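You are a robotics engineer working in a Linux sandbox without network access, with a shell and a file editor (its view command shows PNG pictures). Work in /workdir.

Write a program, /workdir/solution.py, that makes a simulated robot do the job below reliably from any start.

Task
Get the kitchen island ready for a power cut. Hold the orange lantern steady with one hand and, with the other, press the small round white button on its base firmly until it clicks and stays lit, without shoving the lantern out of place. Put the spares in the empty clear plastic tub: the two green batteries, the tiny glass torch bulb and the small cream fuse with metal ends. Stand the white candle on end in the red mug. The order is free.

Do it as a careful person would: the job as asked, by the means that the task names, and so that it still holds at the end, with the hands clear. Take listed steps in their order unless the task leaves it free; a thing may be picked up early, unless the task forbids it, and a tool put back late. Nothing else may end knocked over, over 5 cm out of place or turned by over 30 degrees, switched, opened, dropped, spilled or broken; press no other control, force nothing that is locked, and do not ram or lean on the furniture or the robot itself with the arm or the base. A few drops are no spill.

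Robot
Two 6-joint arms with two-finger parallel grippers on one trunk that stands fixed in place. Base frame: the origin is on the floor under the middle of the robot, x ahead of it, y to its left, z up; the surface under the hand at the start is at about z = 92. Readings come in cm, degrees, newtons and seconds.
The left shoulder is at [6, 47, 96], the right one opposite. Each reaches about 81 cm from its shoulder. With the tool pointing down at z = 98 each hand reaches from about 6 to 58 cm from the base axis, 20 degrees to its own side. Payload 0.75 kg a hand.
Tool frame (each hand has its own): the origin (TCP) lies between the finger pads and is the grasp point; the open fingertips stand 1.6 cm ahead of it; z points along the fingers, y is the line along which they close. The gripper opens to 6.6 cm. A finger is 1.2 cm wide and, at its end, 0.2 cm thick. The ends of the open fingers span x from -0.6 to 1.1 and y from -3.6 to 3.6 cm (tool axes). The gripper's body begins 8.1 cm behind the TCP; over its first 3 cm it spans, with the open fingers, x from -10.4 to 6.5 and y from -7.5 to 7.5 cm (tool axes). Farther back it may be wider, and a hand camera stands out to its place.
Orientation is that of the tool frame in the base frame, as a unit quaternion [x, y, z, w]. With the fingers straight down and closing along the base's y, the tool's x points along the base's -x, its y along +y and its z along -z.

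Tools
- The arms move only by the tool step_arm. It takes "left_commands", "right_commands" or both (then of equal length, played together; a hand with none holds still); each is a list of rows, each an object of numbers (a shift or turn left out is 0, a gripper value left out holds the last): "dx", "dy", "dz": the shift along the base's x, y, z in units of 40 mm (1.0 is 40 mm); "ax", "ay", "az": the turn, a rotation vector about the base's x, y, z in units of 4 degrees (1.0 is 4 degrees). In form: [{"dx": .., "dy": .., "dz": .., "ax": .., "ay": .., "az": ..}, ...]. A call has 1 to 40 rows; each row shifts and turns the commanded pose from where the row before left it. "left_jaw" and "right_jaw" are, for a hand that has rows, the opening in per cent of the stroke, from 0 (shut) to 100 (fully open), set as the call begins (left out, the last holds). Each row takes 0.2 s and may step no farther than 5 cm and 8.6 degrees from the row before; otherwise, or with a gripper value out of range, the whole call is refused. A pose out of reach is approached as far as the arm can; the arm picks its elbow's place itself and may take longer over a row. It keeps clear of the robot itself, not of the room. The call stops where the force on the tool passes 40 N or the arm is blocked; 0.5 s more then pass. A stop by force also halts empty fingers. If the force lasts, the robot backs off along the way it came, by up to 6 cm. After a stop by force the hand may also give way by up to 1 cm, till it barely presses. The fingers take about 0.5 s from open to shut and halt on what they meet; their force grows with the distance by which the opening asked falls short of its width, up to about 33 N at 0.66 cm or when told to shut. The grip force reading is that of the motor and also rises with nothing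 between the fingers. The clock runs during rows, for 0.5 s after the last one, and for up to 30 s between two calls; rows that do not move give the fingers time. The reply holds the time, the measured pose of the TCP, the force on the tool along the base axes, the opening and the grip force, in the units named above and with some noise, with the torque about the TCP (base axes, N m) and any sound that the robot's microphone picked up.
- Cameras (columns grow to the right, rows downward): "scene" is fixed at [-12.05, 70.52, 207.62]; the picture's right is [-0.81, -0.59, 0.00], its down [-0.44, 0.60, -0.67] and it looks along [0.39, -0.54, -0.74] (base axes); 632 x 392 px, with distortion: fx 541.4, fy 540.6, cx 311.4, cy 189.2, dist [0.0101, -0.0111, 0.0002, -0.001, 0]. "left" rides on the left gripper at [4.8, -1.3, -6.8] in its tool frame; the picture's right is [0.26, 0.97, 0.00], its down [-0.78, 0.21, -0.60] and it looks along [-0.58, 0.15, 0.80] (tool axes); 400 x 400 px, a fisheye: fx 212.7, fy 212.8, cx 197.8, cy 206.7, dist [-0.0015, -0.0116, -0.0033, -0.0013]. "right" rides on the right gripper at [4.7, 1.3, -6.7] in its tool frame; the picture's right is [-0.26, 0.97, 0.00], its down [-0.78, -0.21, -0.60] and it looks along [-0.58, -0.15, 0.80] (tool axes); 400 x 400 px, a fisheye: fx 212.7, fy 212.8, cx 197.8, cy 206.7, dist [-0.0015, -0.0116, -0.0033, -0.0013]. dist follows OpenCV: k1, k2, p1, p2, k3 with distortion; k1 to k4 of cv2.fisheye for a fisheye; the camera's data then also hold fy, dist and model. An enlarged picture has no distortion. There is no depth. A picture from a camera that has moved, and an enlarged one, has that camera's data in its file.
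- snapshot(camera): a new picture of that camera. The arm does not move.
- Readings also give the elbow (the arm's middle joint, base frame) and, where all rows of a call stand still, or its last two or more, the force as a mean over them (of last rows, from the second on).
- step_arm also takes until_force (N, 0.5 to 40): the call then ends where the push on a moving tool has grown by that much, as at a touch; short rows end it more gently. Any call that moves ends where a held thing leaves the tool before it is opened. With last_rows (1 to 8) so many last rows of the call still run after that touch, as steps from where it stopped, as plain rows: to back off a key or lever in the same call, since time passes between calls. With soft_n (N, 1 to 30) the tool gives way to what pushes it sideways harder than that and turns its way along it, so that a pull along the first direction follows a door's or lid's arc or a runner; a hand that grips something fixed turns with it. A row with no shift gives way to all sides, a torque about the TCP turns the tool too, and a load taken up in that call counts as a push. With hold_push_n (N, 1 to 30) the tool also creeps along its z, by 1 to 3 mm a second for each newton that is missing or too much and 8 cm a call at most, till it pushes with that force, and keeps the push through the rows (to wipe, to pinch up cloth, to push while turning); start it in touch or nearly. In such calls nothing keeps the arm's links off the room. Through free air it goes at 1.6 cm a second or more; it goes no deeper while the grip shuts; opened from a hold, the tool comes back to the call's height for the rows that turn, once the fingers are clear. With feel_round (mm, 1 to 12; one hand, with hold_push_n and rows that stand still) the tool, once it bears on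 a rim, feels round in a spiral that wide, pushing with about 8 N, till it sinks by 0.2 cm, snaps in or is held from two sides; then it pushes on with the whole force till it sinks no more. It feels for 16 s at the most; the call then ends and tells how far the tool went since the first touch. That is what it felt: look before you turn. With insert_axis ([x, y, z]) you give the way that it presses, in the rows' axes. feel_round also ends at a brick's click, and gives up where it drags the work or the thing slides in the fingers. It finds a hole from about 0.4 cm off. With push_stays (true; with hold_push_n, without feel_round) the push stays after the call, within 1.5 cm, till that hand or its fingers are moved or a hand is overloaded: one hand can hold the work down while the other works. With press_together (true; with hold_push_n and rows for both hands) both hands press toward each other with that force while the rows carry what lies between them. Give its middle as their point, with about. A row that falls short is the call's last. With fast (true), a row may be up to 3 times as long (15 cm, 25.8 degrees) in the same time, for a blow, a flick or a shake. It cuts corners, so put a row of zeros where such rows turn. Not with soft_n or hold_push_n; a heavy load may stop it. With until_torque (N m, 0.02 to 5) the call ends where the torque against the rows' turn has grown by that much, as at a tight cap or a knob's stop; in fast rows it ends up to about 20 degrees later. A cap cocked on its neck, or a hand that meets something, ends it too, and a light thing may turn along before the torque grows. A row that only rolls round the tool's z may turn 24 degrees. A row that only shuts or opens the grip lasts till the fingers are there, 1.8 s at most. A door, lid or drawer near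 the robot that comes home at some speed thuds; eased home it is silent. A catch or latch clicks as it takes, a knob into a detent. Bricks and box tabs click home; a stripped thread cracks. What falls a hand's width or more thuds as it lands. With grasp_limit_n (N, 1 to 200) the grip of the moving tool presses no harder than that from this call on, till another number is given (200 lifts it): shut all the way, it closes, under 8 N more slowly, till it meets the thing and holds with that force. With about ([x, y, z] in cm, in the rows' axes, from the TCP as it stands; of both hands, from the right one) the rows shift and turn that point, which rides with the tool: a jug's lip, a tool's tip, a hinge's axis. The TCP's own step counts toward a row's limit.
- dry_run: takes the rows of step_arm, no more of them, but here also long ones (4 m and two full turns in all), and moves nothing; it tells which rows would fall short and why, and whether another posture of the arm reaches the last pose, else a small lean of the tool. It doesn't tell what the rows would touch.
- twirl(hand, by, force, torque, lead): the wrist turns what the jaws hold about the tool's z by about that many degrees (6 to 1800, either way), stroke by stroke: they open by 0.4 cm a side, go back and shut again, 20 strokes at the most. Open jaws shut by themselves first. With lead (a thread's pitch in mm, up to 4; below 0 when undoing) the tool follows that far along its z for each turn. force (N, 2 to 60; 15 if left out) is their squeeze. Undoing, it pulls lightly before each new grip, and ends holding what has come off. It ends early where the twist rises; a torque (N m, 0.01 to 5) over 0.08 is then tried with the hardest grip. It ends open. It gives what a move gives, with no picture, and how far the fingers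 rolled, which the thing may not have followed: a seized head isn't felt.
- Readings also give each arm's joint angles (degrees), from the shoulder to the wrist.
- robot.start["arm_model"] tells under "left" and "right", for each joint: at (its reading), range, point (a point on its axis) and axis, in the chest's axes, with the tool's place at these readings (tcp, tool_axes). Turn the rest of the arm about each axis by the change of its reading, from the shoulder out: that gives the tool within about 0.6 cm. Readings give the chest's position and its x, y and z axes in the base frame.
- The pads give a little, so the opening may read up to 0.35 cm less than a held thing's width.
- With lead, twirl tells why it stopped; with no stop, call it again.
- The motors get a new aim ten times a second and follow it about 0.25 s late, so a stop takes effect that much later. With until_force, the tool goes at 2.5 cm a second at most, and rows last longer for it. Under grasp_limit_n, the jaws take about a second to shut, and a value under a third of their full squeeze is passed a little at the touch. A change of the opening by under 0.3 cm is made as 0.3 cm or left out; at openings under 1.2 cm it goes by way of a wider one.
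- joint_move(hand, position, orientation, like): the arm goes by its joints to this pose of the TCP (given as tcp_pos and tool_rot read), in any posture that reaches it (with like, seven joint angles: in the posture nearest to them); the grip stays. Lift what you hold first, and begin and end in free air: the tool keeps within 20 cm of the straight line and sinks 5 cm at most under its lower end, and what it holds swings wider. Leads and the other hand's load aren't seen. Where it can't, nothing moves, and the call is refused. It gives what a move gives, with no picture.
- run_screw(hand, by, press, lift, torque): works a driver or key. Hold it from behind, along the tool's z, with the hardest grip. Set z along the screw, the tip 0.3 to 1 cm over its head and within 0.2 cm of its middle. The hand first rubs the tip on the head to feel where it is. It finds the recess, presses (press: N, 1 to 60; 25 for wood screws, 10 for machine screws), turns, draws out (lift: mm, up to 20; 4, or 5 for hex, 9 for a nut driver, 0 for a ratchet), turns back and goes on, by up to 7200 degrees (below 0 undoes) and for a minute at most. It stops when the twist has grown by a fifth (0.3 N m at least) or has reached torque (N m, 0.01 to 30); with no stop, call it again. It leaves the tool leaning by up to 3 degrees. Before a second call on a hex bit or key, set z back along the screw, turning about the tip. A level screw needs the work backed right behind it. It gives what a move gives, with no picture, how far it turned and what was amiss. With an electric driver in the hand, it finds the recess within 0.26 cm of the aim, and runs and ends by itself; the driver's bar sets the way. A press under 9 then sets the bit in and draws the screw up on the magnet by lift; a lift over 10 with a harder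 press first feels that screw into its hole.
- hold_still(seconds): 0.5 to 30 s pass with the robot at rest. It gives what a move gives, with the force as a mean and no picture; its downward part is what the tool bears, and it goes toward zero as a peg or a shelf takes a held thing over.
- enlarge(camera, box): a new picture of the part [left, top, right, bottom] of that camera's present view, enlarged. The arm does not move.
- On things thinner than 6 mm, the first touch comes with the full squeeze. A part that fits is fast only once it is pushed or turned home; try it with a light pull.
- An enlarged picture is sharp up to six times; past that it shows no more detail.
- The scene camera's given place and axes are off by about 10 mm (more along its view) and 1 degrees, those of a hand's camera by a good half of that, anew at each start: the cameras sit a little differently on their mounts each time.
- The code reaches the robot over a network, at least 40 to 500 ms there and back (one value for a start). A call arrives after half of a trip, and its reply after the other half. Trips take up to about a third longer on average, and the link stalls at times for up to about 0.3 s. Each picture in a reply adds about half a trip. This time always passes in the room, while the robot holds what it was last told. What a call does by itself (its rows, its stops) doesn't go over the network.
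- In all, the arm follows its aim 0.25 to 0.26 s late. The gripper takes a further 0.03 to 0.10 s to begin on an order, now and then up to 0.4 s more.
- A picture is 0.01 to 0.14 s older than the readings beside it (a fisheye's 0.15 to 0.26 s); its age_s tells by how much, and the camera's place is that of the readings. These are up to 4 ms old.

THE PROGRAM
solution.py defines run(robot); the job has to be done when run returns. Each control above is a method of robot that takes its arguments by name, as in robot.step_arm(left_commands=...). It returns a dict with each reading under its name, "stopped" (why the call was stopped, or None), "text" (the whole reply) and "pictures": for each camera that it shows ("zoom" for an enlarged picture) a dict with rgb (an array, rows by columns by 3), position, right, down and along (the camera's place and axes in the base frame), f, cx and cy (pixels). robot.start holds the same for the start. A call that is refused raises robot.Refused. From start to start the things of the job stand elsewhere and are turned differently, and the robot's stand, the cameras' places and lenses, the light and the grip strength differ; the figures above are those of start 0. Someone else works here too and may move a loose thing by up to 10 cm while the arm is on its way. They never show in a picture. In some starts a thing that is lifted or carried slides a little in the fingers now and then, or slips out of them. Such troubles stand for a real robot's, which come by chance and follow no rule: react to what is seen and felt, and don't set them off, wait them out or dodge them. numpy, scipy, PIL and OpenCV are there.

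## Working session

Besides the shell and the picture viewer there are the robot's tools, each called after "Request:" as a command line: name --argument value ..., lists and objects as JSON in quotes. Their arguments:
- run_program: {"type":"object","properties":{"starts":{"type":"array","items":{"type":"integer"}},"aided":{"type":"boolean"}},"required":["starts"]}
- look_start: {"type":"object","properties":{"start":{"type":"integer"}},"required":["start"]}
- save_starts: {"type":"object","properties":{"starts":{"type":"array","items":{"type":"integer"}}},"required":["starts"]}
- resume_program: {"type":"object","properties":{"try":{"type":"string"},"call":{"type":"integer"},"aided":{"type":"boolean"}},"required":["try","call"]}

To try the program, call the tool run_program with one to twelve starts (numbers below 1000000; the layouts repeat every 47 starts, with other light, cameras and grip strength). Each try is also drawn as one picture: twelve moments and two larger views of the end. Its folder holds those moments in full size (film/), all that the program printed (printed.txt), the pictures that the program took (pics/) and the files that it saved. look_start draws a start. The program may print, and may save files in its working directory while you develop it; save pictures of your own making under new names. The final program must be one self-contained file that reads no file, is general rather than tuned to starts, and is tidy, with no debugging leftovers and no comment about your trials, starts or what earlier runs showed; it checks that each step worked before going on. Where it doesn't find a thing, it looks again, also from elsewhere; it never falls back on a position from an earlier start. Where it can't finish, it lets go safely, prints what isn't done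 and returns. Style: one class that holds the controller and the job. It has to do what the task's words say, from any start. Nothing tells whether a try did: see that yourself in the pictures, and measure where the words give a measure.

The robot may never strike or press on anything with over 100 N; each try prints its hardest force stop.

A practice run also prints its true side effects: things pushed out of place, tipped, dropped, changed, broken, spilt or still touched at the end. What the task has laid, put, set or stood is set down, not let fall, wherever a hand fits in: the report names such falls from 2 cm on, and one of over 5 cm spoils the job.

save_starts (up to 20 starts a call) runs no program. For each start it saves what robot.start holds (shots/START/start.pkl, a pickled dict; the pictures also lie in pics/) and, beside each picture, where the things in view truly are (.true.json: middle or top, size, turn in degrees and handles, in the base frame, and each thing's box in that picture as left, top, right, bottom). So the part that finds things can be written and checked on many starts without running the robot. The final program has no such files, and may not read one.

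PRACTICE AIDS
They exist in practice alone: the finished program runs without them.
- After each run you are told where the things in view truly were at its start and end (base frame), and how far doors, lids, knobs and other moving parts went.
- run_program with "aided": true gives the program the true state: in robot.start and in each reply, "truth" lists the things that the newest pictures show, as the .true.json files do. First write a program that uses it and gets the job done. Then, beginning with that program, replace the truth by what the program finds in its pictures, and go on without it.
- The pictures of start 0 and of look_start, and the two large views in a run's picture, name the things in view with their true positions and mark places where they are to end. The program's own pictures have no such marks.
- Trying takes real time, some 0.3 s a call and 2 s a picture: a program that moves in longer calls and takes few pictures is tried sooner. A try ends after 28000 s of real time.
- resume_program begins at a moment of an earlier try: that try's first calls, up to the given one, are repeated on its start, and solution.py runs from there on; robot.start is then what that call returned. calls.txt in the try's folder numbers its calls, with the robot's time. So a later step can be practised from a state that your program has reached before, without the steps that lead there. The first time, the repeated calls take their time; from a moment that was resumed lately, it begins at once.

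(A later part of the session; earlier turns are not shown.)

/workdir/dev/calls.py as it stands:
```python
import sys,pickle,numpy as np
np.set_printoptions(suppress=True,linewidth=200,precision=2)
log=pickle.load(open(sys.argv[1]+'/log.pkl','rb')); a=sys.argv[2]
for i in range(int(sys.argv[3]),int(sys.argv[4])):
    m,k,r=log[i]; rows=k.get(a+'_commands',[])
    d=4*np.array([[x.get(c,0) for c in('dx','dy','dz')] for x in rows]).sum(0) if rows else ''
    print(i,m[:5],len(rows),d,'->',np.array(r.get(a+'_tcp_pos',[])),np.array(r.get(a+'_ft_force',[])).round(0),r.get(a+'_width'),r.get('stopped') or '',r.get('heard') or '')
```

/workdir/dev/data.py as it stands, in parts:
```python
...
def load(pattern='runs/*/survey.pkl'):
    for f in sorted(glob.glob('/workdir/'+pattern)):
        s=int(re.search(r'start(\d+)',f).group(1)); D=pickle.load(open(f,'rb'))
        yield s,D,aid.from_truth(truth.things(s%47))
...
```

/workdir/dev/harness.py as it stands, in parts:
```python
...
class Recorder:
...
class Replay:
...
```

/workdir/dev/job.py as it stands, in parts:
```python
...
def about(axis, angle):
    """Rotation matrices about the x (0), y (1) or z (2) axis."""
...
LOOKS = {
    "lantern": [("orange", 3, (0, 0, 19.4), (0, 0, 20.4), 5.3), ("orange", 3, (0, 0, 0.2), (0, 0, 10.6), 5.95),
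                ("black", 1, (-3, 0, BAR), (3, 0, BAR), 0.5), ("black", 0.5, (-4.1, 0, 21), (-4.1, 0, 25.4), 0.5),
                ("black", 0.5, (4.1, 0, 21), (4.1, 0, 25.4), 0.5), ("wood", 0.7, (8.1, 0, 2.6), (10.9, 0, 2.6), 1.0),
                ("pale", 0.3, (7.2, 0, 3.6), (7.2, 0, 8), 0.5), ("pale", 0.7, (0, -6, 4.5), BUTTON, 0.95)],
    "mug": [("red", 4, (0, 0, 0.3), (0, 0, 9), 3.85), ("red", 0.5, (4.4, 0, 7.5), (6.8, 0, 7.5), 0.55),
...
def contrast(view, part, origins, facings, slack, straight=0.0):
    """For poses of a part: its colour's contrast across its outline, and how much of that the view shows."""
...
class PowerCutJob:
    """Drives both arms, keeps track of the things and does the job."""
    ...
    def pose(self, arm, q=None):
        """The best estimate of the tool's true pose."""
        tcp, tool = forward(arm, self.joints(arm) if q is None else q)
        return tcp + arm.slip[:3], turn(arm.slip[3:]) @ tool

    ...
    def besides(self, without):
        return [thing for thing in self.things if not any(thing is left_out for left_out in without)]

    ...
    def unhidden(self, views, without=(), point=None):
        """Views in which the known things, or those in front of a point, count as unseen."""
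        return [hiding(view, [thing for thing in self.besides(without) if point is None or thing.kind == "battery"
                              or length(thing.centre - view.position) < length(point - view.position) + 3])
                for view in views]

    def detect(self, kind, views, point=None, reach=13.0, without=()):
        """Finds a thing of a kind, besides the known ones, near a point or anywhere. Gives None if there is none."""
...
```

```bash
cd /workdir; for d in runs/018_*; do echo == $d; grep -v -E "recover|plan |detect|wick|  push|bear|   battery\(|release" $d/log.txt | cut -c1-170 | tail -n +10; done
```

```text
== runs/018_start14
  28     65s   take left fuse *
  29     68s    jaw left 3.0 -> 3.01 F 0.1 tip [25.98 42.64 28.35] z [ 0.32 -0.07 -0.94] q [-12. -34.  90.  -0. 104.   3.]
  31     72s    confirm fuse(44.9,10.8,0.0,-180) -> fuse(44.9,10.8,0.0,-179) 0.50 reg err(-0.0,-0.0,180) z0.7 t0
  34     75s    confirm fuse(44.9,10.8,0.0,-179) -> fuse(44.9,10.8,0.0,-178) 0.48 reg err(0.0,0.0,-179) z0.7 t0
  37     81s    jaw left 0 -> 1.28 F 19.3 tip [45.14 10.83  0.29] z [ 0.54  0.08 -0.84] q [-54.  26.  83.  34.  59. -69.]
  40     85s  put left tub
  40     85s  put left worktop
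  48     98s   lowered [ 0.09 -0.04 -0.03] width 1.28
  49    100s    jaw left 2.4 -> 2.38 F 0.0 tip [ 31.5  -10.29   0.46] z [ 0.38 -0.4  -0.84] q [-70.  36.  66.  16.  49. -23.]
  51    103s SETBACK the fuse has to be gripped anew
  54    110s deliver fuse tub
  54    110s  pick fuse .
  54    110s   take right fuse *
  55    113s    jaw right 3.0 -> 3.01 F 0.1 tip [ 27.47 -46.56  28.01] z [ 0.35  0.01 -0.94] q [  1. -33.  91.   0. 101.   1.]
  57    118s    confirm fuse(31.4,-10.2,0.0,127) -> fuse(31.3,-10.1,0.0,127) 0.60 reg err(-0.0,0.1,-179) z0.7 t0
  59    120s    confirm fuse(31.3,-10.1,0.0,127) -> fuse(31.3,-10.1,0.0,127) 0.58 reg err(-0.0,0.1,-179) z0.7 t0
  61    126s    jaw right 0 -> 1.28 F 19.2 tip [ 31.21 -10.22   0.26] z [ 0.09 -0.18 -0.98] q [ 60.  24.  81.  -9.  82. -65.]
  63    129s  put right tub
  66    132s   confirm tub(46.9,-9.5,0.0,76) -> tub(46.7,-10.2,0.0,72) 0.69 reg err(0.2,-0.3,177) z3.5 t0
  73    142s   lowered [-0.   -0.03 -0.05] width 1.28
  74    144s    jaw right 2.4 -> 2.38 F 0.0 tip [ 48.16 -10.2    1.66] z [ 0.41 -0.08 -0.91] q [  49.   33.   66.  -22.   69. -105.]
  77    148s  check_delivery right fuse tub
  79    148s   shows_inside fuse True fisheye
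  82    157s deliver bulb tub
  82    157s  pick bulb .
  82    157s   take right bulb *
  83    160s    jaw right 2.7 -> 2.66 F 0.1 tip [ 26.74 -47.14  26.87] z [ 0.35 -0.   -0.94] q [ -1. -35.  94.   1. 100.  -1.]
  85    166s    confirm bulb(38.8,0.3,0.0,-89) -> bulb(38.8,0.3,0.0,-87) 0.74 reg err(0.0,-0.1,1) z0.6 t0
  87    168s    confirm bulb(38.8,0.3,0.0,-87) -> bulb(38.8,0.3,0.0,-90) 0.61 reg err(0.0,-0.1,-2) z0.6 t0
  89    173s    jaw right 0 -> 1.12 F 12.2 tip [38.93  0.17  0.16] z [ 0.19  0.16 -0.97] q [ 56.  37.  60.  -4.  70. 146.]
  91    176s  put right tub
  94    179s   confirm tub(46.7,-10.2,0.0,72) -> tub(46.3,-10.5,0.0,68) 0.53 reg err(-0.2,-0.6,173) z3.5 t0
 100    188s   lowered [-0.    0.03  0.03] width 1.12
 101    190s    jaw right 2.1 -> 2.11 F 0.1 tip [47.55 -7.55  1.56] z [ 0.26  0.26 -0.93] q [ 43.  30.  70.   1.  59. 134.]
 104    194s  check_delivery right bulb tub
 106    194s   shows_inside fuse True fisheye
 106    194s   shows_inside bulb True fisheye
 109    202s deliver battery tub
 109    202s  pick battery .
 109    202s   take left battery *
 110    204s    jaw left 5.6 -> 5.58 F 0.1 tip [26.14 41.53 27.34] z [ 0.35 -0.1  -0.93] q [-15. -35.  94.  -0. 101.   0.]
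 112    208s    confirm battery(46.4,26.1,0.0,0) -> battery(46.4,26.1,0.0,0) 0.71 reg err(0.0,-0.0,146) z3.0 t0
 114    210s    confirm battery(46.4,26.1,0.0,0) -> battery(46.6,26.4,0.0,0) 0.74 reg err(0.2,0.3,146) z3.0 t0
 116    214s    jaw left 0 -> 3.2 F 33.4 tip [47.38 26.93  3.98] z [ 0.64  0.48 -0.6 ] q [ -47.   17.  100.   58.   70. -110.]
 118    217s  put left tub
 118    217s   route 3 legs
 121    222s   confirm tub(46.3,-10.5,0.0,68) -> tub(46.6,-10.2,0.0,72) 0.70 UNREG err(0.1,-0.3,177) z3.5 t0
 128    231s   lowered [ 0.05  0.03 -0.21] width 3.19
 129    233s    jaw left 4.4 -> 4.37 F 0.1 tip [45.08 -7.31  6.37] z [ 0.71 -0.36 -0.61] q [-63.  37.  62.  43.  42. -58.]
 131    236s  check_delivery left battery tub
 133    236s   shows_inside fuse False fisheye
 133    236s   shows_inside bulb False fisheye
 133    236s   shows_inside battery False fisheye
 133    236s   shows_inside lying battery True None
 136    245s deliver battery tub
 136    245s  pick battery .
 136    245s   take left battery *
 137    248s    jaw left 5.6 -> 5.58 F 0.1 tip [26.03 41.51 27.29] z [ 0.34 -0.1  -0.94] q [-14. -35.  93.  -1. 101.   1.]
 139    252s    confirm battery(49.9,19.1,0.0,0) -> battery(49.9,19.1,0.0,0) 0.60 reg err(-0.0,-0.0,-27) z3.0 t0
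 142    255s    confirm battery(49.9,19.1,0.0,0) -> battery(50.3,19.1,0.0,0) 0.69 reg err(0.4,0.0,-27) z3.0 t0
 145    260s    jaw left 0 -> 3.24 F 33.2 tip [51.28 19.1   3.86] z [ 0.8   0.03 -0.6 ] q [-45.  15. 103.  65.  40. -91.]
 147    263s  put left tub
 150    267s   confirm tub(46.6,-10.2,0.0,72) -> tub(46.3,-10.0,0.0,76) 0.72 UNREG err(-0.2,-0.2,-179) z3.5 t0
 157    277s   lowered [ 0.14 -0.26  2.59] width 3.24
 158    279s    jaw left 4.4 -> 4.43 F 0.0 tip [44.88 -7.58  5.99] z [ 0.46 -0.63 -0.63] q [-54.  32.  70.  -1.  26.   1.]
 160    281s SETBACK something is in the left hand's way
 163    288s deliver battery tub
 163    288s  pick battery .
 163    288s SETBACK no hand can take the battery
 165    291s deliver battery tub
 165    291s  pick battery .
 165    291s SETBACK no hand can take the battery
 167    293s deliver battery tub
 167    293s  pick battery .
 167    293s   take right battery *
 168    295s    jaw right 5.6 -> 5.62 F 0.0 tip [ 26.34 -47.29  26.98] z [ 0.35  0.01 -0.94] q [ -1. -35.  94.   0. 101.  -1.]
 170    301s    confirm battery(48.0,2.0,0.0,0) -> battery(47.4,-0.3,0.0,0) 0.23 reg err(1.7,1.3,-127) z3.4 t0
 172    304s    confirm battery(47.4,-0.3,0.0,0) -> battery(46.0,-1.2,0.0,0) 0.33 UNREG err(0.3,0.4,-127) z3.4 t0
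 177    311s    jaw right 0 -> 2.72 F 33.3 tip [46.41 -0.76  3.91] z [ 0.41  0.37 -0.84] q [51. 30. 69. -6. 47. 11.]
 178    312s    jaw right 5.6 -> 5.62 F 0.0 tip [46.53 -0.85  4.01] z [ 0.41  0.37 -0.83] q [50. 30. 69. -6. 47. 11.]
 178    312s SETBACK the grip on the battery failed
 183    322s deliver battery tub
 183    322s  pick battery .
 183    322s   take right battery *
 185    328s    confirm battery(48.0,1.8,0.0,98) -> battery(48.0,1.8,0.0,98) 0.19 reg err(0.1,-2.0,76) z3.0 t180
 185    328s SETBACK the battery does not show where it was
 188    336s deliver battery tub
 192    344s  pick lying battery .
 192    344s SETBACK no hand can take the lying battery
 194    347s deliver battery tub
 194    347s  pick lying battery .
 194    347s SETBACK no hand can take the lying battery
 196    349s unload
 198    351s deliver candle mug
 198    351s  pick candle .
 200    354s    confirm candle(35.2,-44.7,0.0,60) -> candle(35.2,-44.5,0.0,61) 0.85 reg err(0.1,0.2,-179) z1.0 t0
 203    357s    confirm candle(35.2,-44.5,0.0,61) -> candle(35.2,-44.5,0.0,61) 0.82 reg err(0.1,0.2,-179) z1.0 t0
 204    357s   take right candle *
 205    360s    jaw right 3.6 -> 3.62 F 0.2 tip [ 33.4  -52.87   8.43] z [-0.22  0.13 -0.97] q [-15.  -4. 103.   4.  94.  14.]
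 207    364s    confirm candle(35.2,-44.5,0.0,-119) -> candle(35.3,-44.3,0.0,-119) 0.82 reg err(0.2,0.4,1) z1.0 t0
 210    368s    confirm candle(35.3,-44.3,0.0,-119) -> candle(35.4,-44.3,0.0,-120) 0.88 reg err(0.3,0.4,0) z1.0 t0
 213    372s    jaw right 0 -> 1.94 F 32.6 tip [ 32.7  -48.78   0.13] z [ 0.09  0.17 -0.98] q [-12. -14. 131.  13.  61. -78.]
 215    376s  put right mug
 215    376s   route 4 legs
 218    383s   confirm mug(52.4,-54.9,0.0,116) -> mug(52.3,-54.4,0.0,113) 0.67 UNREG err(0.3,0.2,-153) z4.5 t0
 226    396s   lowered [-0.16 -0.06 -0.37] width 1.94
 227    398s    jaw right 6.6 -> 6.59 F 0.1 tip [ 52.83 -54.91  13.42] z [ 0.81 -0.55 -0.19] q [   8.   -2.  127. -112.   45.  -50.]
 230    404s  check_delivery right standing candle mug
 232    404s   shows_inside standing candle True fisheye
 235    413s light_lantern
 236    413s  see_lantern lantern(58.1,-26.3,0.0,177) 0.67 err(0.1,0.4,1) z13.4 t0
 236    413s  plan_press none
 236    413s  pressing_pose lantern(58.1,-26.3,0.0,177) -> lantern(42.8,-25.7,0.0,240)
 237    413s  see_lantern lantern(58.1,-26.4,0.0,177) 0.66 err(0.1,0.3,1) z13.4 t0
 237    413s  plan_stroke right 16/16 lift 2 cost 0.3 y_z 0.14
 237    413s  stroke lantern * *
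 237    413s   take_handle right lantern *
 238    419s    jaw right 3.8 -> 3.8 F 0.1 tip [ 26.64 -46.61  26.72] z [ 0.35 -0.02 -0.94] q [  1. -35.  95.  -0. 100.   0.]
 240    423s    see_lantern lantern(58.1,-26.4,0.0,177) 0.67 err(0.1,0.3,1) z13.4 t0
 244    429s    jaw right 0 -> 0.95 F 32.6 tip [ 57.31 -26.14  25.78] z [ 0.96 -0.02 -0.28] q [ 34.   2.  91. -66.  36.  81.]
 245    429s   take_handle seen lantern(57.6,-26.2,0.0,176) 0.29 [([58.0, -26.7, 105.4], 176.0, 0), -0.0]
   STOPPED 252 stopped in row 7 (right hand): the held thing left the tool; the commanded pose is now the measured one
 252    462s SETBACK the right arm was stopped: stopped in row 7 (right hand): the held thing left the tool; the commanded pose is now the measured one
 254    465s  jaw right 3.8 -> 3.8 F 0.0 tip [ 46.56 -26.12  28.92] z [ 0.72  0.65 -0.25] q [ 14. -18. 108.  63.  32. -58.]
 256    467s SETBACK the lantern has slipped out of the right hand
 263    487s light_lantern
 264    487s  see_lantern lantern(48.2,-25.8,0.0,-138) 0.68 err(-0.0,0.4,1) z13.4 t0
 264    487s  plan_press none
 264    487s  pressing_pose lantern(48.2,-25.8,0.0,-138) -> lantern(43.2,-25.2,0.0,223)
 265    487s  see_lantern lantern(48.2,-25.8,0.0,-139) 0.68 err(-0.0,0.4,0) z13.4 t0
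 265    487s  plan_stroke right 6/6 lift 2 cost 0.7 y_z -0.04
 265    487s  stroke lantern * *
 265    487s   take_handle right lantern *
 267    497s    see_lantern lantern(48.2,-25.8,0.0,-139) 0.68 err(-0.0,0.4,0) z13.4 t0
 271    503s    jaw right 0 -> 0.95 F 32.8 tip [ 47.82 -26.3   25.37] z [ 0.72  0.62 -0.31] q [ 14. -16. 111.  62.  30. 115.]
 272    503s   take_handle seen lantern(48.2,-26.3,-0.4,-140) 0.45 [([48.2, -26.3, 105.4], -139.0, 0), -0.0]
 279    515s   before set down [([43.3, -25.6, 106.6], -138.0, 0), -0.0] 0.95
 283    522s    jaw right 3.8 -> 3.76 F 0.1 tip [ 42.65 -25.6   25.45] z [ 0.7   0.65 -0.31] q [ 17. -25. 119.  60.  29. 118.]
 286    525s   let_go_of_handle [([43.3, -25.4, 105.4], -138.0, 0), -0.0]
 288    531s  see_lantern lantern(43.3,-25.1,0.0,-137) 0.67 err(-0.0,0.3,1) z13.4 t0
 288    531s  plan_press left 4.5 push [-0.16 -0.13  0.98] q [ -73.   41.   77.  115.   30. -154.] hold z [-0.9  -0.   -0.43] q [ 19. -22. 110.  41.  37. -45.]
 289    536s  jaw left 0 -> 0.0 F 26.0 tip [25.65 41.44 26.9 ] z [ 0.35 -0.1  -0.93] q [-15. -36.  95.  -1. 101.   0.]
 289    536s  take_handle right lantern *
 291    538s   see_lantern lantern(43.3,-25.0,0.0,-137) 0.66 err(-0.0,0.4,1) z13.4 t0
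 295    544s   jaw right 0 -> 0.95 F 33.1 tip [ 42.92 -25.45  25.09] z [ 0.67  0.61 -0.43] q [ 19. -22. 111.  41.  35. -45.]
 296    544s  take_handle seen lantern(43.2,-25.2,-0.4,-138) 0.38 [([43.3, -25.4, 105.4], -138.0, 0), -0.0]
 305    558s  find_button [ 0.35 -0.09  0.33] [([43.3, -25.4, 105.4], -138.0, 0), -0.0]
   SOUND 312 heard click
 324    582s  before set down [([43.3, -25.4, 105.4], -138.0, 0), -0.0] 0.95
 327    586s   jaw right 3.8 -> 3.76 F 0.1 tip [ 42.85 -25.33  25.32] z [ 0.67  0.61 -0.43] q [ 19. -22. 111.  41.  35. -45.]
 330    589s  let_go_of_handle [([43.3, -25.4, 105.4], -137.0, 0), -0.0]
 334    602s deliver battery tub
 334    602s  pick lying battery .
 334    602s SETBACK no hand can take the lying battery
 336    604s deliver battery tub
 336    604s  pick lying battery .
 336    604s SETBACK no hand can take the lying battery
 338    606s deliver battery tub
 338    606s  pick lying battery .
 338    606s SETBACK no hand can take the lying battery
 340    608s deliver battery tub
 340    608s  pick lying battery .
 340    608s SETBACK no hand can take the lying battery
 342    611s deliver battery tub
 342    611s  pick lying battery .
 342    611s SETBACK no hand can take the lying battery
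 344    613s deliver battery tub
 344    613s  pick lying battery .
 344    613s SETBACK no hand can take the lying battery
 346    615s deliver battery tub
 346    615s  pick lying battery .
 346    615s SETBACK no hand can take the lying battery
 348    617s unload
 350    620s restore_lantern
 351    620s  see_lantern lantern(43.3,-25.1,0.0,-137) 0.66 err(0.0,0.3,0) z13.4 t0
 351    620s  plan_stroke right 15/15 lift 2 cost 0.4 y_z 0.08
 351    620s  stroke lantern * *
 351    620s   take_handle right lantern *
 353    624s    see_lantern lantern(43.3,-25.0,0.0,-137) 0.66 err(0.0,0.4,-0) z13.4 t0
 357    630s    jaw right 0 -> 0.95 F 32.8 tip [ 42.97 -25.34  25.41] z [ 0.69  0.64 -0.33] q [ 18. -23. 116.  54.  30. -54.]
 358    630s   take_handle seen lantern(43.4,-25.3,-0.3,-139) 0.35 [([43.3, -25.4, 105.4], -138.0, 0), -0.0]
 367    662s   before set down [([57.9, -26.8, 106.6], 175.0, 1), -0.0] 0.95
 371    668s    jaw right 3.8 -> 3.76 F 0.0 tip [ 57.6  -26.09  25.45] z [ 0.94 -0.06 -0.33] q [ 34.   4.  87. -60.  40.  72.]
 374    671s   let_go_of_handle [([57.9, -26.7, 105.4], 175.0, 0), -0.0]
 376    675s  see_lantern lantern(58.0,-26.4,0.0,176) 0.69 err(0.1,0.3,1) z13.4 t0
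 378    678s unload
Not done: put the other battery in the tub.
real time 1431 cpu 61
== runs/018_start4
  30     63s   take left fuse *
  31     66s    jaw left 3.0 -> 3.0 F 0.0 tip [26.43 46.87 26.46] z [ 0.34 -0.   -0.94] q [ -0. -36.  96.   0. 100.   0.]
  33     72s    confirm fuse(32.7,11.3,0.0,-13) -> fuse(32.7,11.3,0.0,-12) 0.44 reg err(-0.2,-0.3,-0) z0.7 t0
  35     75s    confirm fuse(32.7,11.3,0.0,-12) -> fuse(32.7,11.4,0.0,-12) 0.42 reg err(-0.2,-0.2,-0) z0.7 t0
  37     80s    jaw left 0 -> 1.27 F 16.2 tip [32.58 11.25  0.28] z [ 0.02 -0.2  -0.98] q [-50.  14.  96.  -7.  61. 145.]
  39     83s  put left tub
  42     86s   confirm tub(52.5,8.2,0.0,0) -> tub(52.5,8.7,0.0,-2) 0.67 UNREG err(0.2,-0.3,-2) z3.5 t0
  48     95s   lowered [-0.05 -0.04  0.1 ] width 1.27
  49     97s    jaw left 2.4 -> 2.38 F 0.0 tip [52.4   8.48  2.04] z [ 0.33 -0.27 -0.9 ] q [-40.  33.  65.   1.  57. 139.]
  52    102s  check_delivery left fuse tub
  54    102s   shows_inside fuse True fisheye
  57    111s deliver bulb tub
  57    111s  pick bulb .
  57    111s   take left bulb *
  58    115s    jaw left 2.7 -> 2.68 F 0.0 tip [26.64 47.11 26.96] z [ 0.34 -0.01 -0.94] q [  0. -35.  94.   0. 101.  -1.]
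  60    121s    confirm bulb(33.6,-2.3,0.0,128) -> bulb(33.6,-2.3,0.0,126) 0.73 reg err(-0.3,-0.2,1) z0.6 t0
  62    123s    confirm bulb(33.6,-2.3,0.0,126) -> bulb(33.6,-2.3,0.0,124) 0.65 reg err(-0.3,-0.2,-1) z0.6 t0
  64    128s    jaw left 0 -> 1.12 F 8.5 tip [33.65 -2.23  0.19] z [ 0.18 -0.27 -0.95] q [-61.  30.  71.   1.  59.  -6.]
  66    132s  put left tub
  69    135s   confirm tub(52.5,8.7,0.0,-2) -> tub(52.0,8.9,0.0,2) 0.69 UNREG err(-0.3,-0.1,2) z3.5 t0
  75    145s   lowered [-0.1   0.04 -0.02] width 1.12
  76    146s    jaw left 2.1 -> 2.11 F 0.0 tip [52.79 10.29  2.14] z [ 0.53 -0.05 -0.85] q [-45.  32.  69.  24.  56. -54.]
  79    151s  check_delivery left bulb tub
  81    151s   shows_inside fuse True fisheye
  81    151s   shows_inside bulb False fisheye
  81    151s   shows_inside bulb True None
  84    159s deliver battery tub
  84    159s  pick battery .
  84    159s   take left battery *
  85    163s    jaw left 5.6 -> 5.62 F 0.0 tip [26.81 46.94 27.34] z [ 0.36 -0.   -0.93] q [  0. -35.  94.  -0. 100.   1.]
  87    168s    confirm battery(36.5,23.4,0.0,22) -> battery(36.5,23.3,0.0,22) 0.49 reg err(-0.1,-0.4,42) z3.0 t0
  89    170s    confirm battery(36.5,23.3,0.0,22) -> battery(36.5,23.3,0.0,22) 0.48 reg err(-0.1,-0.4,42) z3.0 t0
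  91    174s    jaw left 0 -> 3.25 F 26.9 tip [36.9  23.83  3.77] z [ 0.48  0.49 -0.72] q [-59.  13. 102.  42.  82.  63.]
  93    178s  put left tub
  96    181s   confirm tub(52.0,8.9,0.0,2) -> tub(52.3,8.9,0.0,2) 0.59 reg err(0.1,-0.2,3) z3.5 t0
 103    191s   lowered [-0.07  0.06 -0.2 ] width 3.25
 104    193s    jaw left 4.4 -> 4.37 F 0.1 tip [51.08 11.56  5.9 ] z [ 0.66  0.21 -0.72] q [-53.  32.  68.  44.  69.  97.]
 106    196s  check_delivery left battery tub
 108    196s   shows_inside fuse True fisheye
 108    196s   shows_inside bulb True fisheye
 108    196s   shows_inside lying battery True fisheye
 111    206s deliver battery tub
 111    206s  pick battery .
 111    206s   take left battery *
 112    209s    jaw left 5.6 -> 5.56 F 0.0 tip [26.79 47.19 26.78] z [ 0.33 -0.   -0.94] q [  0. -34.  94.  -0. 101.   0.]
 114    215s    confirm battery(44.8,36.7,0.0,0) -> battery(44.8,36.7,0.0,0) 0.54 reg err(-0.1,-0.5,37) z3.0 t0
 117    218s    confirm battery(44.8,36.7,0.0,0) -> battery(44.8,36.5,0.0,0) 0.70 reg err(-0.1,-0.7,37) z3.0 t0
 120    224s    jaw left 0 -> 3.25 F 26.9 tip [45.35 36.1   3.72] z [ 0.49 -0.37 -0.79] q [  -6.   -8.  125.  -34.   33. -125.]
 123    228s  put left tub
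 126    232s   confirm tub(52.3,8.9,0.0,2) -> tub(51.5,9.4,0.0,-5) 0.61 reg err(-0.7,0.3,-4) z3.5 t0
 133    243s   lowered [-0.09  0.05 -0.2 ] width 3.25
 134    245s    jaw left 4.4 -> 4.37 F 0.0 tip [52.59  5.35  4.14] z [ 0.28 -0.53 -0.8 ] q [ -37.   32.   67.  -19.   48. -147.]
 137    250s  check_delivery left battery tub
 139    250s   shows_inside fuse True fisheye
 139    250s   shows_inside bulb False fisheye
 139    250s   shows_inside lying battery True fisheye
 139    250s   shows_inside battery True fisheye
 142    258s deliver candle mug
 142    258s  pick candle .
 144    263s    confirm candle(33.2,-20.4,0.0,-113) -> candle(33.1,-20.4,0.0,-114) 0.73 reg err(-0.5,-0.1,-1) z1.0 t0
 147    268s    confirm candle(33.1,-20.4,0.0,-114) -> candle(33.1,-20.4,0.0,-113) 0.76 reg err(-0.5,-0.1,-0) z1.0 t0
 148    268s   take right candle *
 149    271s    jaw right 3.6 -> 3.6 F 0.1 tip [ 35.03 -11.03   7.06] z [ 0.12 -0.17 -0.98] q [ 57.  25.  66. -11.  94. -83.]
 151    275s    confirm candle(33.1,-20.4,0.0,-113) -> candle(33.2,-20.3,0.0,-114) 0.81 reg err(-0.4,-0.0,-1) z1.0 t0
 153    277s    confirm candle(33.2,-20.3,0.0,-114) -> candle(33.2,-20.3,0.0,-114) 0.71 reg err(-0.4,0.0,-1) z1.0 t0
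 158    285s    jaw right 0 -> 1.96 F 27.0 tip [ 31.06 -25.57   0.13] z [ 0.02 -0.01 -1.  ] q [ 41.  -1. 115.  -1.  65. -24.]
 160    288s  put right mug
 160    288s   route 3 legs
 163    294s   confirm mug(43.7,-40.9,0.0,106) -> mug(43.8,-40.9,0.0,107) 0.45 UNREG err(-0.6,-0.0,0) z4.5 t0
 171    306s   lowered [ 0.12  0.05 -0.32] width 1.96
 172    307s    jaw right 6.6 -> 6.6 F 0.0 tip [ 44.61 -41.42  13.35] z [ 0.79 -0.61 -0.  ] q [ 41.   1. 132. -98.  82. -46.]
 176    314s  check_delivery right standing candle mug
 178    314s   shows_inside standing candle True fisheye
 181    323s light_lantern
 183    323s  see_lantern lantern(47.6,-21.4,0.0,66) 0.61 err(-0.5,-0.3,-1) z13.4 t0
 183    323s  plan_press none
 183    323s  pressing_pose lantern(47.6,-21.4,0.0,66) -> lantern(47.6,-21.4,0.0,207)
 185    323s  see_lantern lantern(47.6,-21.4,0.0,66) 0.61 err(-0.5,-0.3,-1) z13.4 t0
 185    323s  plan_stroke right 24/24 lift 0 cost 0.4 y_z 0.90
 185    323s  stroke lantern * *
 185    323s   take_handle right lantern *
 186    339s    jaw right 3.8 -> 3.79 F 0.1 tip [ 26.81 -47.39  27.04] z [ 0.34  0.01 -0.94] q [ -1. -35.  93.   0. 102.  -0.]
 189    344s    see_lantern lantern(47.6,-21.4,0.0,66) 0.62 err(-0.5,-0.3,-1) z13.4 t0
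 194    352s    jaw right 0 -> 0.76 F 26.7 tip [ 49.24 -21.61  25.32] z [ 0.73 -0.54 -0.42] q [ 54.  22.  59. -65.  95. 167.]
 195    352s   take_handle seen lantern(47.9,-21.5,-0.8,65) 0.50 [([48.1, -21.1, 105.4], 67.0, 0), -0.0]
 201    377s   before set down [([48.1, -21.6, 105.4], -159.0, 0), -0.0] 0.73
 204    382s    jaw right 3.8 -> 3.83 F 0.1 tip [ 46.86 -21.14  25.18] z [-0.22  0.88 -0.42] q [ 9. 22. 59. 66. 98.  3.]
 207    386s   let_go_of_handle [([48.1, -21.6, 105.4], -159.0, 0), -0.0]
 210    389s  see_lantern lantern(47.5,-21.9,0.0,-160) 0.45 err(-0.6,-0.3,-1) z13.4 t0
 210    389s  plan_press left 3.7 push [ 0.06 -0.49  0.87] q [ -63.   38.   82.  126.   26. -162.] hold z [-0.88 -0.   -0.48] q [ 39. -11.  98. -28.  37.  32.]
 211    394s  jaw left 0 -> 0.0 F 20.6 tip [26.57 47.46 26.89] z [ 0.34 -0.01 -0.94] q [  2. -35.  94.  -1. 101.   1.]
 211    394s  take_handle right lantern *
 214    397s   see_lantern lantern(47.5,-21.9,0.0,-160) 0.46 err(-0.6,-0.3,-1) z13.4 t0
 218    404s   jaw right 0 -> 0.97 F 26.9 tip [ 47.22 -22.36  25.14] z [ 0.83  0.29 -0.48] q [ 39. -11.  99. -29.  37.  34.]
 219    404s  take_handle seen lantern(47.6,-22.2,-0.3,-160) 0.36 [([48.1, -21.6, 105.4], -159.0, 0), -0.0]
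 227    418s  find_button [-0.25  0.09 -0.49] [([48.1, -21.7, 105.4], -160.0, 0), -0.0]
   SOUND 232 heard click
 244    440s  before set down [([48.1, -21.7, 105.4], -161.0, 0), -0.0] 0.97
 247    444s   jaw right 3.8 -> 3.76 F 0.0 tip [ 47.18 -22.66  24.93] z [ 0.82  0.27 -0.5 ] q [ 39. -11.  98. -30.  39.  34.]
 250    447s  let_go_of_handle [([48.2, -21.7, 105.4], -161.0, 0), -0.0]
 254    460s restore_lantern
 256    460s  see_lantern lantern(47.5,-22.1,0.0,-161) 0.42 err(-0.7,-0.4,-0) z13.4 t0
 256    460s  plan_stroke right 23/23 lift 0 cost 0.4 y_z 0.89
 256    460s  stroke lantern * *
 256    460s   take_handle right lantern *
 259    466s    see_lantern lantern(47.6,-22.1,0.0,-161) 0.43 err(-0.6,-0.4,-0) z13.4 t0
 265    475s    jaw right 0 -> 0.73 F 27.4 tip [ 47.   -21.26  25.13] z [-0.17  0.88 -0.45] q [ 9. 19. 62. 63. 95.  4.]
 266    475s   take_handle seen lantern(48.1,-22.2,-0.6,-163) 0.56 [([48.2, -21.7, 105.4], -161.0, 0), -0.0]
 272    499s   before set down [([48.1, -20.7, 105.4], 64.0, 0), -0.0] 0.7
 275    503s    jaw right 3.8 -> 3.79 F 0.0 tip [ 49.45 -21.21  25.01] z [ 0.76 -0.47 -0.45] q [ 53.  18.  64. -63.  89. 167.]
 278    506s   let_go_of_handle [([48.1, -20.7, 105.4], 64.0, 0), -0.0]
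 281    512s  see_lantern lantern(47.6,-21.0,0.0,63) 0.60 err(-0.5,-0.3,-1) z13.4 t0
 283    515s unload
The job is done.
real time 1089 cpu 57
```

```bash
cd /workdir; cat dev/pics.py; sed -n 128,165p runs/018_start14/calls.txt | cut -c1-110; python3 dev/calls.py runs/018_start14 left 150 163 | cut -c1-160; python3 dev/pics.py runs/018_start14 132 133 148 149 163
```

```text
import sys,pickle,numpy as np,cv2
from PIL import Image
ims=[]; log=None
for a in sys.argv[1:]:
    if not a.isdigit(): log=pickle.load(open(a+'/log.pkl','rb')); continue
    i=int(a)
    while not(log[i][0] in('snapshot','enlarge')): i-=1
    p=list(log[i][2]['pictures'].values())[0]['rgb']; s=400/max(p.shape[:2]); p=cv2.resize(p,None,fx=s,fy=s,interpolation=cv2.INTER_AREA)
    q=np.zeros((400,400,3),np.uint8); q[:p.shape[0],:p.shape[1]]=p[:400,:400]; ims.append(cv2.putText(q,str(i),(2,16),0,0.6,(0,255,0),2))
c=min(4,len(ims))
while len(ims)%c: ims.append(np.zeros((400,400,3),np.uint8))
Image.fromarray(np.vstack([np.hstack(ims[i:i+c]) for i in range(0,len(ims),c)])).save('/tmp/a.png')
128 231.2 s step_arm
129 232.9 s step_arm
130 234.6 s step_arm
131 236.3 s step_arm
132 236.4 s snapshot
133 236.9 s enlarge
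134 239.6 s hold_still
135 244.9 s step_arm
136 245.1 s snapshot
137 247.9 s step_arm
138 251.9 s step_arm
139 252.1 s snapshot
140 254.1 s step_arm
141 255.2 s step_arm
142 255.4 s snapshot
143 257.3 s step_arm
144 258.4 s step_arm
145 259.9 s step_arm
146 261.6 s step_arm
147 263.3 s step_arm
148 267.4 s step_arm
149 267.5 s snapshot
150 268.0 s enlarge
151 269.3 s step_arm
152 270.9 s step_arm
153 272.2 s step_arm
154 273.5 s step_arm
155 274.8 s step_arm
156 276.1 s step_arm
157 277.2 s step_arm
158 278.7 s step_arm
159 280.3 s step_arm
160 281.4 s step_arm
161 283.1 s hold_still
162 288.4 s step_arm
163 288.5 s snapshot
164 290.6 s hold_still
165 290.8 s snapshot
150 enlar 0  -> [] [] None  
151 step_ 2 [-0.42  0.43  1.7 ] -> [ 44.73  -6.41 107.48] [ 16. -20.   6.] 3.24  
152 step_ 5 [ 0.08 -0.21 -5.6 ] -> [ 44.41  -6.32 103.92] [ 6. -8.  6.] 3.24  
153 step_ 3 [ 0.29  0.25 -1.85] -> [ 44.56  -6.45 103.82] [  9. -15.  15.] 3.24  
154 step_ 3 [ 0.02  0.47 -1.96] -> [ 44.46  -6.19 103.81] [ 4. -8. 16.] 3.24  
155 step_ 3 [ 0.08  0.   -1.73] -> [ 44.45  -6.11 103.78] [-9.  9. 16.] 3.24  
156 step_ 3 [ 0.33 -0.09 -1.51] -> [ 44.62  -6.29 103.74] [-6.  6. 26.] 3.24  
157 step_ 2 [ 0.01 -0.   -0.45] -> [ 44.76  -6.37 103.75] [ 0. -5. 31.] 3.24  
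158 step_ 3 [0. 0. 0.] -> [44.92 -6.06 99.53] [-2.  0. 13.] 4.43  
159 step_ 5 [-0.49  0.16  6.09] -> [44.56 -5.49 99.98] [-4.  3. -9.] 4.45  
160 step_ 2 [-0.07  0.5  -3.47] -> [44.52 -5.3  99.63] [ 12. -18.  10.] 4.45  
161 hold_ 0  -> [44.51 -5.27 99.63] [ 11. -15.  10.] 4.45  
162 step_ 23 [-19.49  46.93  18.25] -> [ 25.4   41.88 118.21] [ 8. -4. 10.] 4.45  
```

View /tmp/a.png

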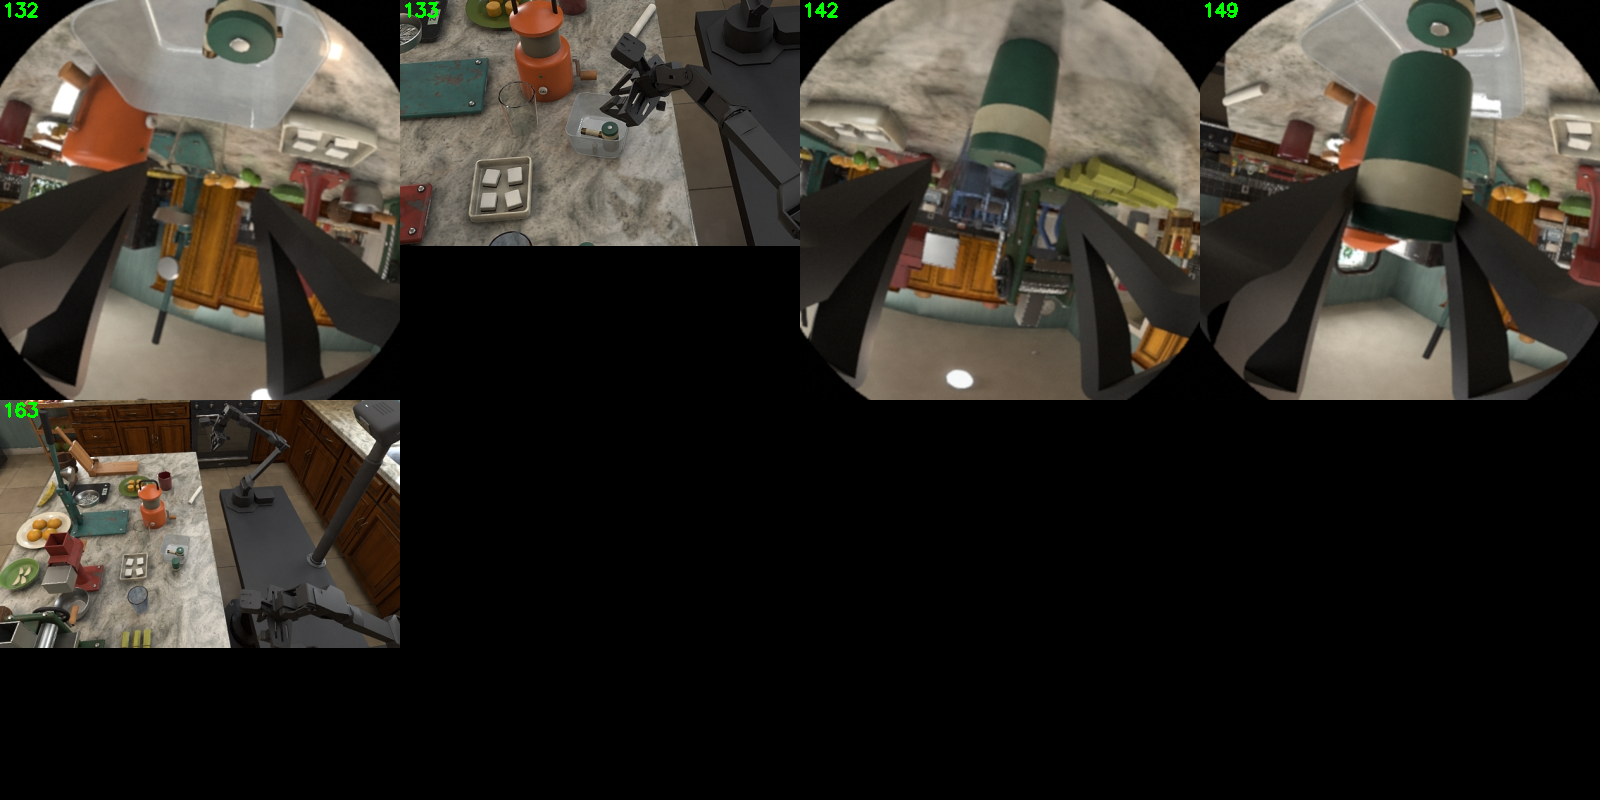

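```bash
cd /workdir; cp dev/job.py runs/018_start14/job.py; cp dev/job.py runs/018_start4/job.py
cat > dev/replay.py <<'E'
"""Replays a run with the job.py stored in its folder; keeps the views given to detect/confirm for experiments."""
import sys,pickle,importlib.util,io,contextlib,os
sys.path.insert(0,'/workdir/dev')
run=os.path.abspath(sys.argv[1]); spec=importlib.util.spec_from_file_location('job',run+'/job.py'); job=importlib.util.module_from_spec(spec); sys.modules['job']=job; spec.loader.exec_module(job)
import trace_job,harness,copy
from types import SimpleNamespace
os.chdir('/tmp'); cases=[]
def bare(v): return v and SimpleNamespace(**{k:({} if k=='cues' else x) for k,x in vars(v).items() if k!='arm'})
class R(trace_job.Traced):
    def keep(s,what,kind,views,point,k):
        cases.append(dict(n=len(s.robot.log)-1,what=what,kind=kind,views=[bare(v) for v in views],point=point,reach=k.get('reach'),
            things=copy.deepcopy(s.besides(k.get('without',()))),left_out=copy.deepcopy(list(k.get('without',()))),edge=s.edge,truth=copy.deepcopy(s.truth)))
    def sight(s,kind,views,point,**k): s.keep('sight',kind,views,point,k); return super().sight(kind,views,point,**k)
    def confirm(s,thing,views,**k): s.keep('confirm',thing.kind,views,thing.centre,dict(without=[thing])); return super().confirm(thing,views,**k)
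rec=harness.Recorder(harness.Replay(run,int(sys.argv[2]) if len(sys.argv)>2 else None))
with contextlib.redirect_stdout(io.StringIO()):
    try: R(rec).run(); e='done'
    except harness.End as x: e=x
print(e,len(cases),'cases'); pickle.dump(cases,open(run+'/cases.pkl','wb'))
E
python3 dev/replay.py runs/018_start14 200; python3 dev/replay.py runs/018_start4 180; grep -E "detect" runs/018_start14/log.txt | sed -n 1,24p | cut -c1-150;  grep -E "detect" runs/018_start4/log.txt | sed -n 1,20p | cut -c1-150
```

```text
end 25 cases
end 29 cases
  79    148s   detect fuse ('fuse(48.2,-10.3,0.0,162)', 0.68, 'err(-0.0,0.0,-178) z1.1 t4')
 106    194s   detect fuse ('fuse(48.2,-10.4,0.0,-18)', 0.46, 'err(0.0,-0.1,2) z1.1 t4')
 106    194s   detect bulb ('bulb(47.8,-6.5,0.0,-96)', 0.52, 'err(-0.1,-0.0,-3) z1.0 t45')
 133    236s   detect fuse None
 133    236s   detect bulb None
 133    236s   detect battery None
 133    236s   detect lying battery None
 133    236s   detect battery ('battery(44.6,-11.6,0.0,0)', 0.41, 'err(-0.0,-4.6,-136) z3.4 t0')
 133    236s   detect lying battery ('lying battery(44.0,-12.9,0.0,-105)', 0.58, 'err(-0.6,-5.9,119) z3.4 t0')
 167    293s  detect battery ('battery(48.0,2.0,0.0,0)', 0.47, 'err(0.1,-1.8,-22) z3.0 t180')
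 183    322s  detect battery ('battery(48.0,1.8,0.0,98)', 0.46, 'err(0.1,-2.0,76) z3.0 t180')
 192    344s  detect battery ('battery(47.9,3.8,0.0,0)', 0.46, 'err(0.0,0.0,-22) z3.0 t180')
 192    344s  detect lying battery ('lying battery(51.0,2.1,0.0,-29)', 0.64, 'err(3.1,-1.7,-51) z3.0 t180')
 232    404s   detect standing candle ('standing candle(51.9,-54.3,0.0,-112)', 0.59, 'err(-0.3,0.5,-78) z8.6 t90')
 236    413s  detect lantern ('lantern(58.0,-26.2,0.0,-9)', 0.62, 'err(-0.0,0.5,175) z13.4 t0')
 237    413s  detect lantern ('lantern(58.0,-26.2,0.0,-8)', 0.62, 'err(-0.0,0.5,176) z13.4 t0')
 240    423s    detect lantern ('lantern(58.1,-26.3,0.0,178)', 0.68, 'err(0.1,0.4,2) z13.4 t0')
 263    487s  detect lantern ('lantern(48.2,-25.7,0.0,-138)', 0.56, 'err(0.0,0.5,1) z13.4 t0')
 264    487s  detect lantern ('lantern(48.2,-25.7,0.0,-138)', 0.66, 'err(-0.0,0.5,1) z13.4 t0')
 265    487s  detect lantern ('lantern(48.2,-25.7,0.0,-138)', 0.66, 'err(0.0,0.5,1) z13.4 t0')
 267    497s    detect lantern ('lantern(48.2,-25.7,0.0,-138)', 0.66, 'err(-0.0,0.5,1) z13.4 t0')
 288    531s  detect lantern ('lantern(43.3,-24.9,0.0,-137)', 0.69, 'err(0.0,0.5,1) z13.4 t0')
 291    538s   detect lantern ('lantern(43.3,-24.9,0.0,-137)', 0.7, 'err(0.0,0.5,1) z13.4 t0')
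 351    620s  detect lantern ('lantern(43.3,-24.9,0.0,-137)', 0.68, 'err(0.0,0.5,0) z13.4 t0')
  54    102s   detect fuse ('fuse(52.7,8.1,0.0,5)', 0.36, 'err(-0.2,-0.6,3) z1.1 t30')
  81    151s   detect fuse ('fuse(52.8,8.1,0.0,0)', 0.6, 'err(-0.0,-0.6,-1) z1.1 t35')
  81    151s   detect bulb None
  81    151s   detect bulb ('bulb(54.0,10.4,0.0,-176)', 0.59, 'err(-0.5,-0.4,7) z1.0 t0')
 108    196s   detect fuse ('fuse(52.6,8.2,0.0,180)', 0.59, 'err(-0.2,-0.5,179) z1.1 t35')
 108    196s   detect bulb ('bulb(55.9,10.3,0.0,-2)', 0.53, 'err(1.4,-0.5,-179) z1.0 t0')
 108    196s   detect battery ('battery(50.7,11.3,0.0,0)', 0.73, 'err(-0.1,-0.6,47) z3.4 t0')
 108    196s   detect lying battery ('lying battery(50.6,12.5,0.0,-66)', 0.88, 'err(-0.2,0.6,-19) z3.4 t0')
 139    250s   detect fuse ('fuse(52.5,8.8,0.0,0)', 0.36, 'err(-0.3,-0.4,-1) z1.1 t4')
 139    250s   detect bulb None
 139    250s   detect battery ('battery(50.6,11.6,0.0,120)', 0.59, 'err(-0.2,-0.3,167) z3.4 t0')
 139    250s   detect lying battery ('lying battery(50.7,11.3,0.0,-54)', 0.96, 'err(-0.1,-0.6,-7) z3.4 t0')
 139    250s   detect battery ('battery(52.3,5.9,0.0,0)', 0.71, 'err(-0.3,-0.5,62) z3.4 t0')
 139    250s   detect lying battery ('lying battery(51.9,6.8,0.0,99)', 0.82, 'err(-0.7,0.4,161) z3.4 t0')
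 178    314s   detect standing candle ('standing candle(44.3,-41.2,0.0,0)', 0.58, 'err(-0.3,-0.3,38) z8.6 t90')
 183    323s  detect lantern ('lantern(47.6,-21.4,0.0,67)', 0.61, 'err(-0.5,-0.3,-0) z13.4 t0')
 185    323s  detect lantern ('lantern(47.6,-21.4,0.0,66)', 0.61, 'err(-0.5,-0.3,-1) z13.4 t0')
 189    344s    detect lantern ('lantern(47.6,-21.4,0.0,66)', 0.62, 'err(-0.5,-0.3,-1) z13.4 t0')
 210    389s  detect lantern ('lantern(47.6,-21.9,0.0,-160)', 0.47, 'err(-0.5,-0.3,-1) z13.4 t0')
 214    397s   detect lantern ('lantern(47.6,-21.9,0.0,-161)', 0.47, 'err(-0.5,-0.3,-2) z13.4 t0')
```

```bash
cd /workdir; cat > dev/owed.py <<'E'
import sys,pickle,importlib.util,io,contextlib,os
sys.path.insert(0,'/workdir/dev')
run=os.path.abspath(sys.argv[1]); spec=importlib.util.spec_from_file_location('job',run+'/job.py'); job=importlib.util.module_from_spec(spec); sys.modules['job']=job; spec.loader.exec_module(job)
import trace_job,harness,numpy as np
os.chdir('/tmp'); out=[]
class R(trace_job.Traced):
    acc=None
    def glide(s,arm,*a,**k):
        s.acc=[]; 
        try: super().glide(arm,*a,**k)
        finally: out.append((len(s.robot.log)-1,sys._getframe(1).f_code.co_name,np.linalg.norm(np.cumsum(s.acc,0),axis=1).round(1).tolist())); s.acc=None
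    def drive(s,arm,path,*a,**k):
        super().drive(arm,path,*a,**k)
        if s.acc is not None: s.acc.append(s.pose(arm,path[-1])[0]-s.pose(arm)[0])
rec=harness.Recorder(harness.Replay(run))
with contextlib.redirect_stdout(io.StringIO()):
    try: R(rec).run(); e='done'
    except harness.End as x: e=x
print(e,len(out),'glides')
for o in out:
    if max(o[2])>0.8: print(o)
E
python3 dev/owed.py runs/018_start14 & python3 dev/owed.py runs/018_start4 > /tmp/o4.txt; wait; cat /tmp/o4.txt; python3 dev/calls.py runs/018_start14 right 244 258 | cut -c1-150
```

```text
done 55 glides
(51, 'withdraw', [0.9, 0.8])
(118, 'withdraw', [0.9, 0.8])
(125, 'lower', [0.2, 1.1, 1.0])
(156, 'lower', [0.3, 1.9, 3.6, 5.3, 7.0])
(160, 'withdraw', [3.5])
(176, 'close_in', [1.2, 0.7, 0.3, 0.1])
(285, 'withdraw', [0.9, 1.0])
done 39 glides
244 step_ 3 [0. 0. 0.] -> [ 55.96 -26.91 118.54] [1. 2. 6.] 0.95  
245 snaps 0  -> [] [] None  
246 step_ 5 [-0.86 -0.43  3.73] -> [ 55.96 -26.9  118.55] [ -5.  -2. -17.] 0.95  
247 snaps 0  -> [] [] None  
248 step_ 7 [-0.19  0.01  1.91] -> [ 55.94 -26.93 120.28] [ -8.  -7. -22.] 0.95  
249 step_ 40 [-4.63 -0.14 -0.54] -> [ 51.85 -26.91 119.48] [19. 10. -5.] 0.95  
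250 step_ 40 [-1.7  -0.3  -0.13] -> [ 50.16 -27.2  119.8 ] [20. 10. -5.] 0.95  
251 step_ 40 [-2.65 -0.05 -0.42] -> [ 47.32 -27.43 119.79] [19.  8. -4.] 0.95  
252 step_ 32 [-4.57  0.24 -0.49] -> [ 45.57 -27.72 121.8 ] [2. 0. 1.] 0.0 stopped in row 7 (right hand): the held thing left the tool; the commanded p
253 hold_ 0  -> [ 45.57 -27.73 121.79] [0. 0. 2.] 0.0  
254 step_ 3 [0. 0. 0.] -> [ 45.55 -27.71 121.78] [-1.  2. -1.] 3.8  
255 step_ 5 [-0.02  0.01 -0.02] -> [ 45.55 -27.72 121.78] [-1.  2. -1.] 3.8  
256 snaps 0  -> [] [] None  
257 hold_ 0  -> [ 45.55 -27.72 121.78] [-2.  3. -0.] 3.8  
```

```bash
cd /workdir; cat > /tmp/t1.py <<'E'
import sys,pickle; sys.path.insert(0,'/workdir/dev')
from job import *
np.set_printoptions(precision=2,suppress=True,linewidth=200)
j=PowerCutJob.__new__(PowerCutJob); j.random=np.random.default_rng(0)
for run in ('018_start14','018_start4'):
    C=pickle.load(open(f'runs/{run}/cases.pkl','rb')); byn={}
    for c in C:
        if c['what']=='sight' and 'battery' in c['kind']: byn.setdefault(c['n'],[]).append(c)
    for n,cs in byn.items():
        c=cs[-1]; views=[v for x in cs for v in x['views']][-2:]; j.things=c['things']; j.edge=c['edge']
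        print(run,n,[v.model for v in views],[t.centre[:2] for t in c['truth'] if t.kind=='battery'])
        for k in ('battery','lying battery'):
            t=j.detect(k,views,c['point'],reach=c['reach'] or 13)
            if t: print('   ',k,t.centre[:2],round(t.score,2),[np.ravel(contrast(v,LOOKS[k][0],t.centre[None],about(2,[t.yaw]),0.3)) for v in j.unhidden(views)])
E
python3 /tmp/t1.py
```

```text
018_start14 133 ['fisheye', None] [array([49.9, 19.1]), array([44.6, -7. ])]
    battery [ 44.57 -11.57] 0.39 [array([0.  , 0.57]), array([0.29, 0.41])]
    lying battery [ 44.11 -12.85] 0.51 [array([0.  , 0.45]), array([0.31, 0.35])]
018_start14 192 ['fisheye', None] [array([47.9,  3.8]), array([44.3, -2.1])]
    battery [47.92  3.83] 0.46 [array([0.41, 1.  ]), array([0.55, 1.  ])]
    lying battery [50.97  2.11] 0.64 [array([0.68, 1.  ]), array([0.02, 1.  ])]
018_start4 108 ['fisheye'] [array([50.8, 11.9]), array([44.9, 37.2])]
    battery [50.65 11.33] 0.73 [array([0.64, 0.8 ])]
    lying battery [50.6  12.45] 0.88 [array([0.4, 0.5])]
018_start4 139 ['fisheye', 'fisheye'] [array([50.8, 11.9]), array([52.6,  6.4])]
    battery [52.27  5.89] 0.71 [array([0.84, 0.99]), array([0.84, 0.99])]
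    lying battery [51.91  6.78] 0.82 [array([0.44, 0.61]), array([0.44, 0.61])]
```

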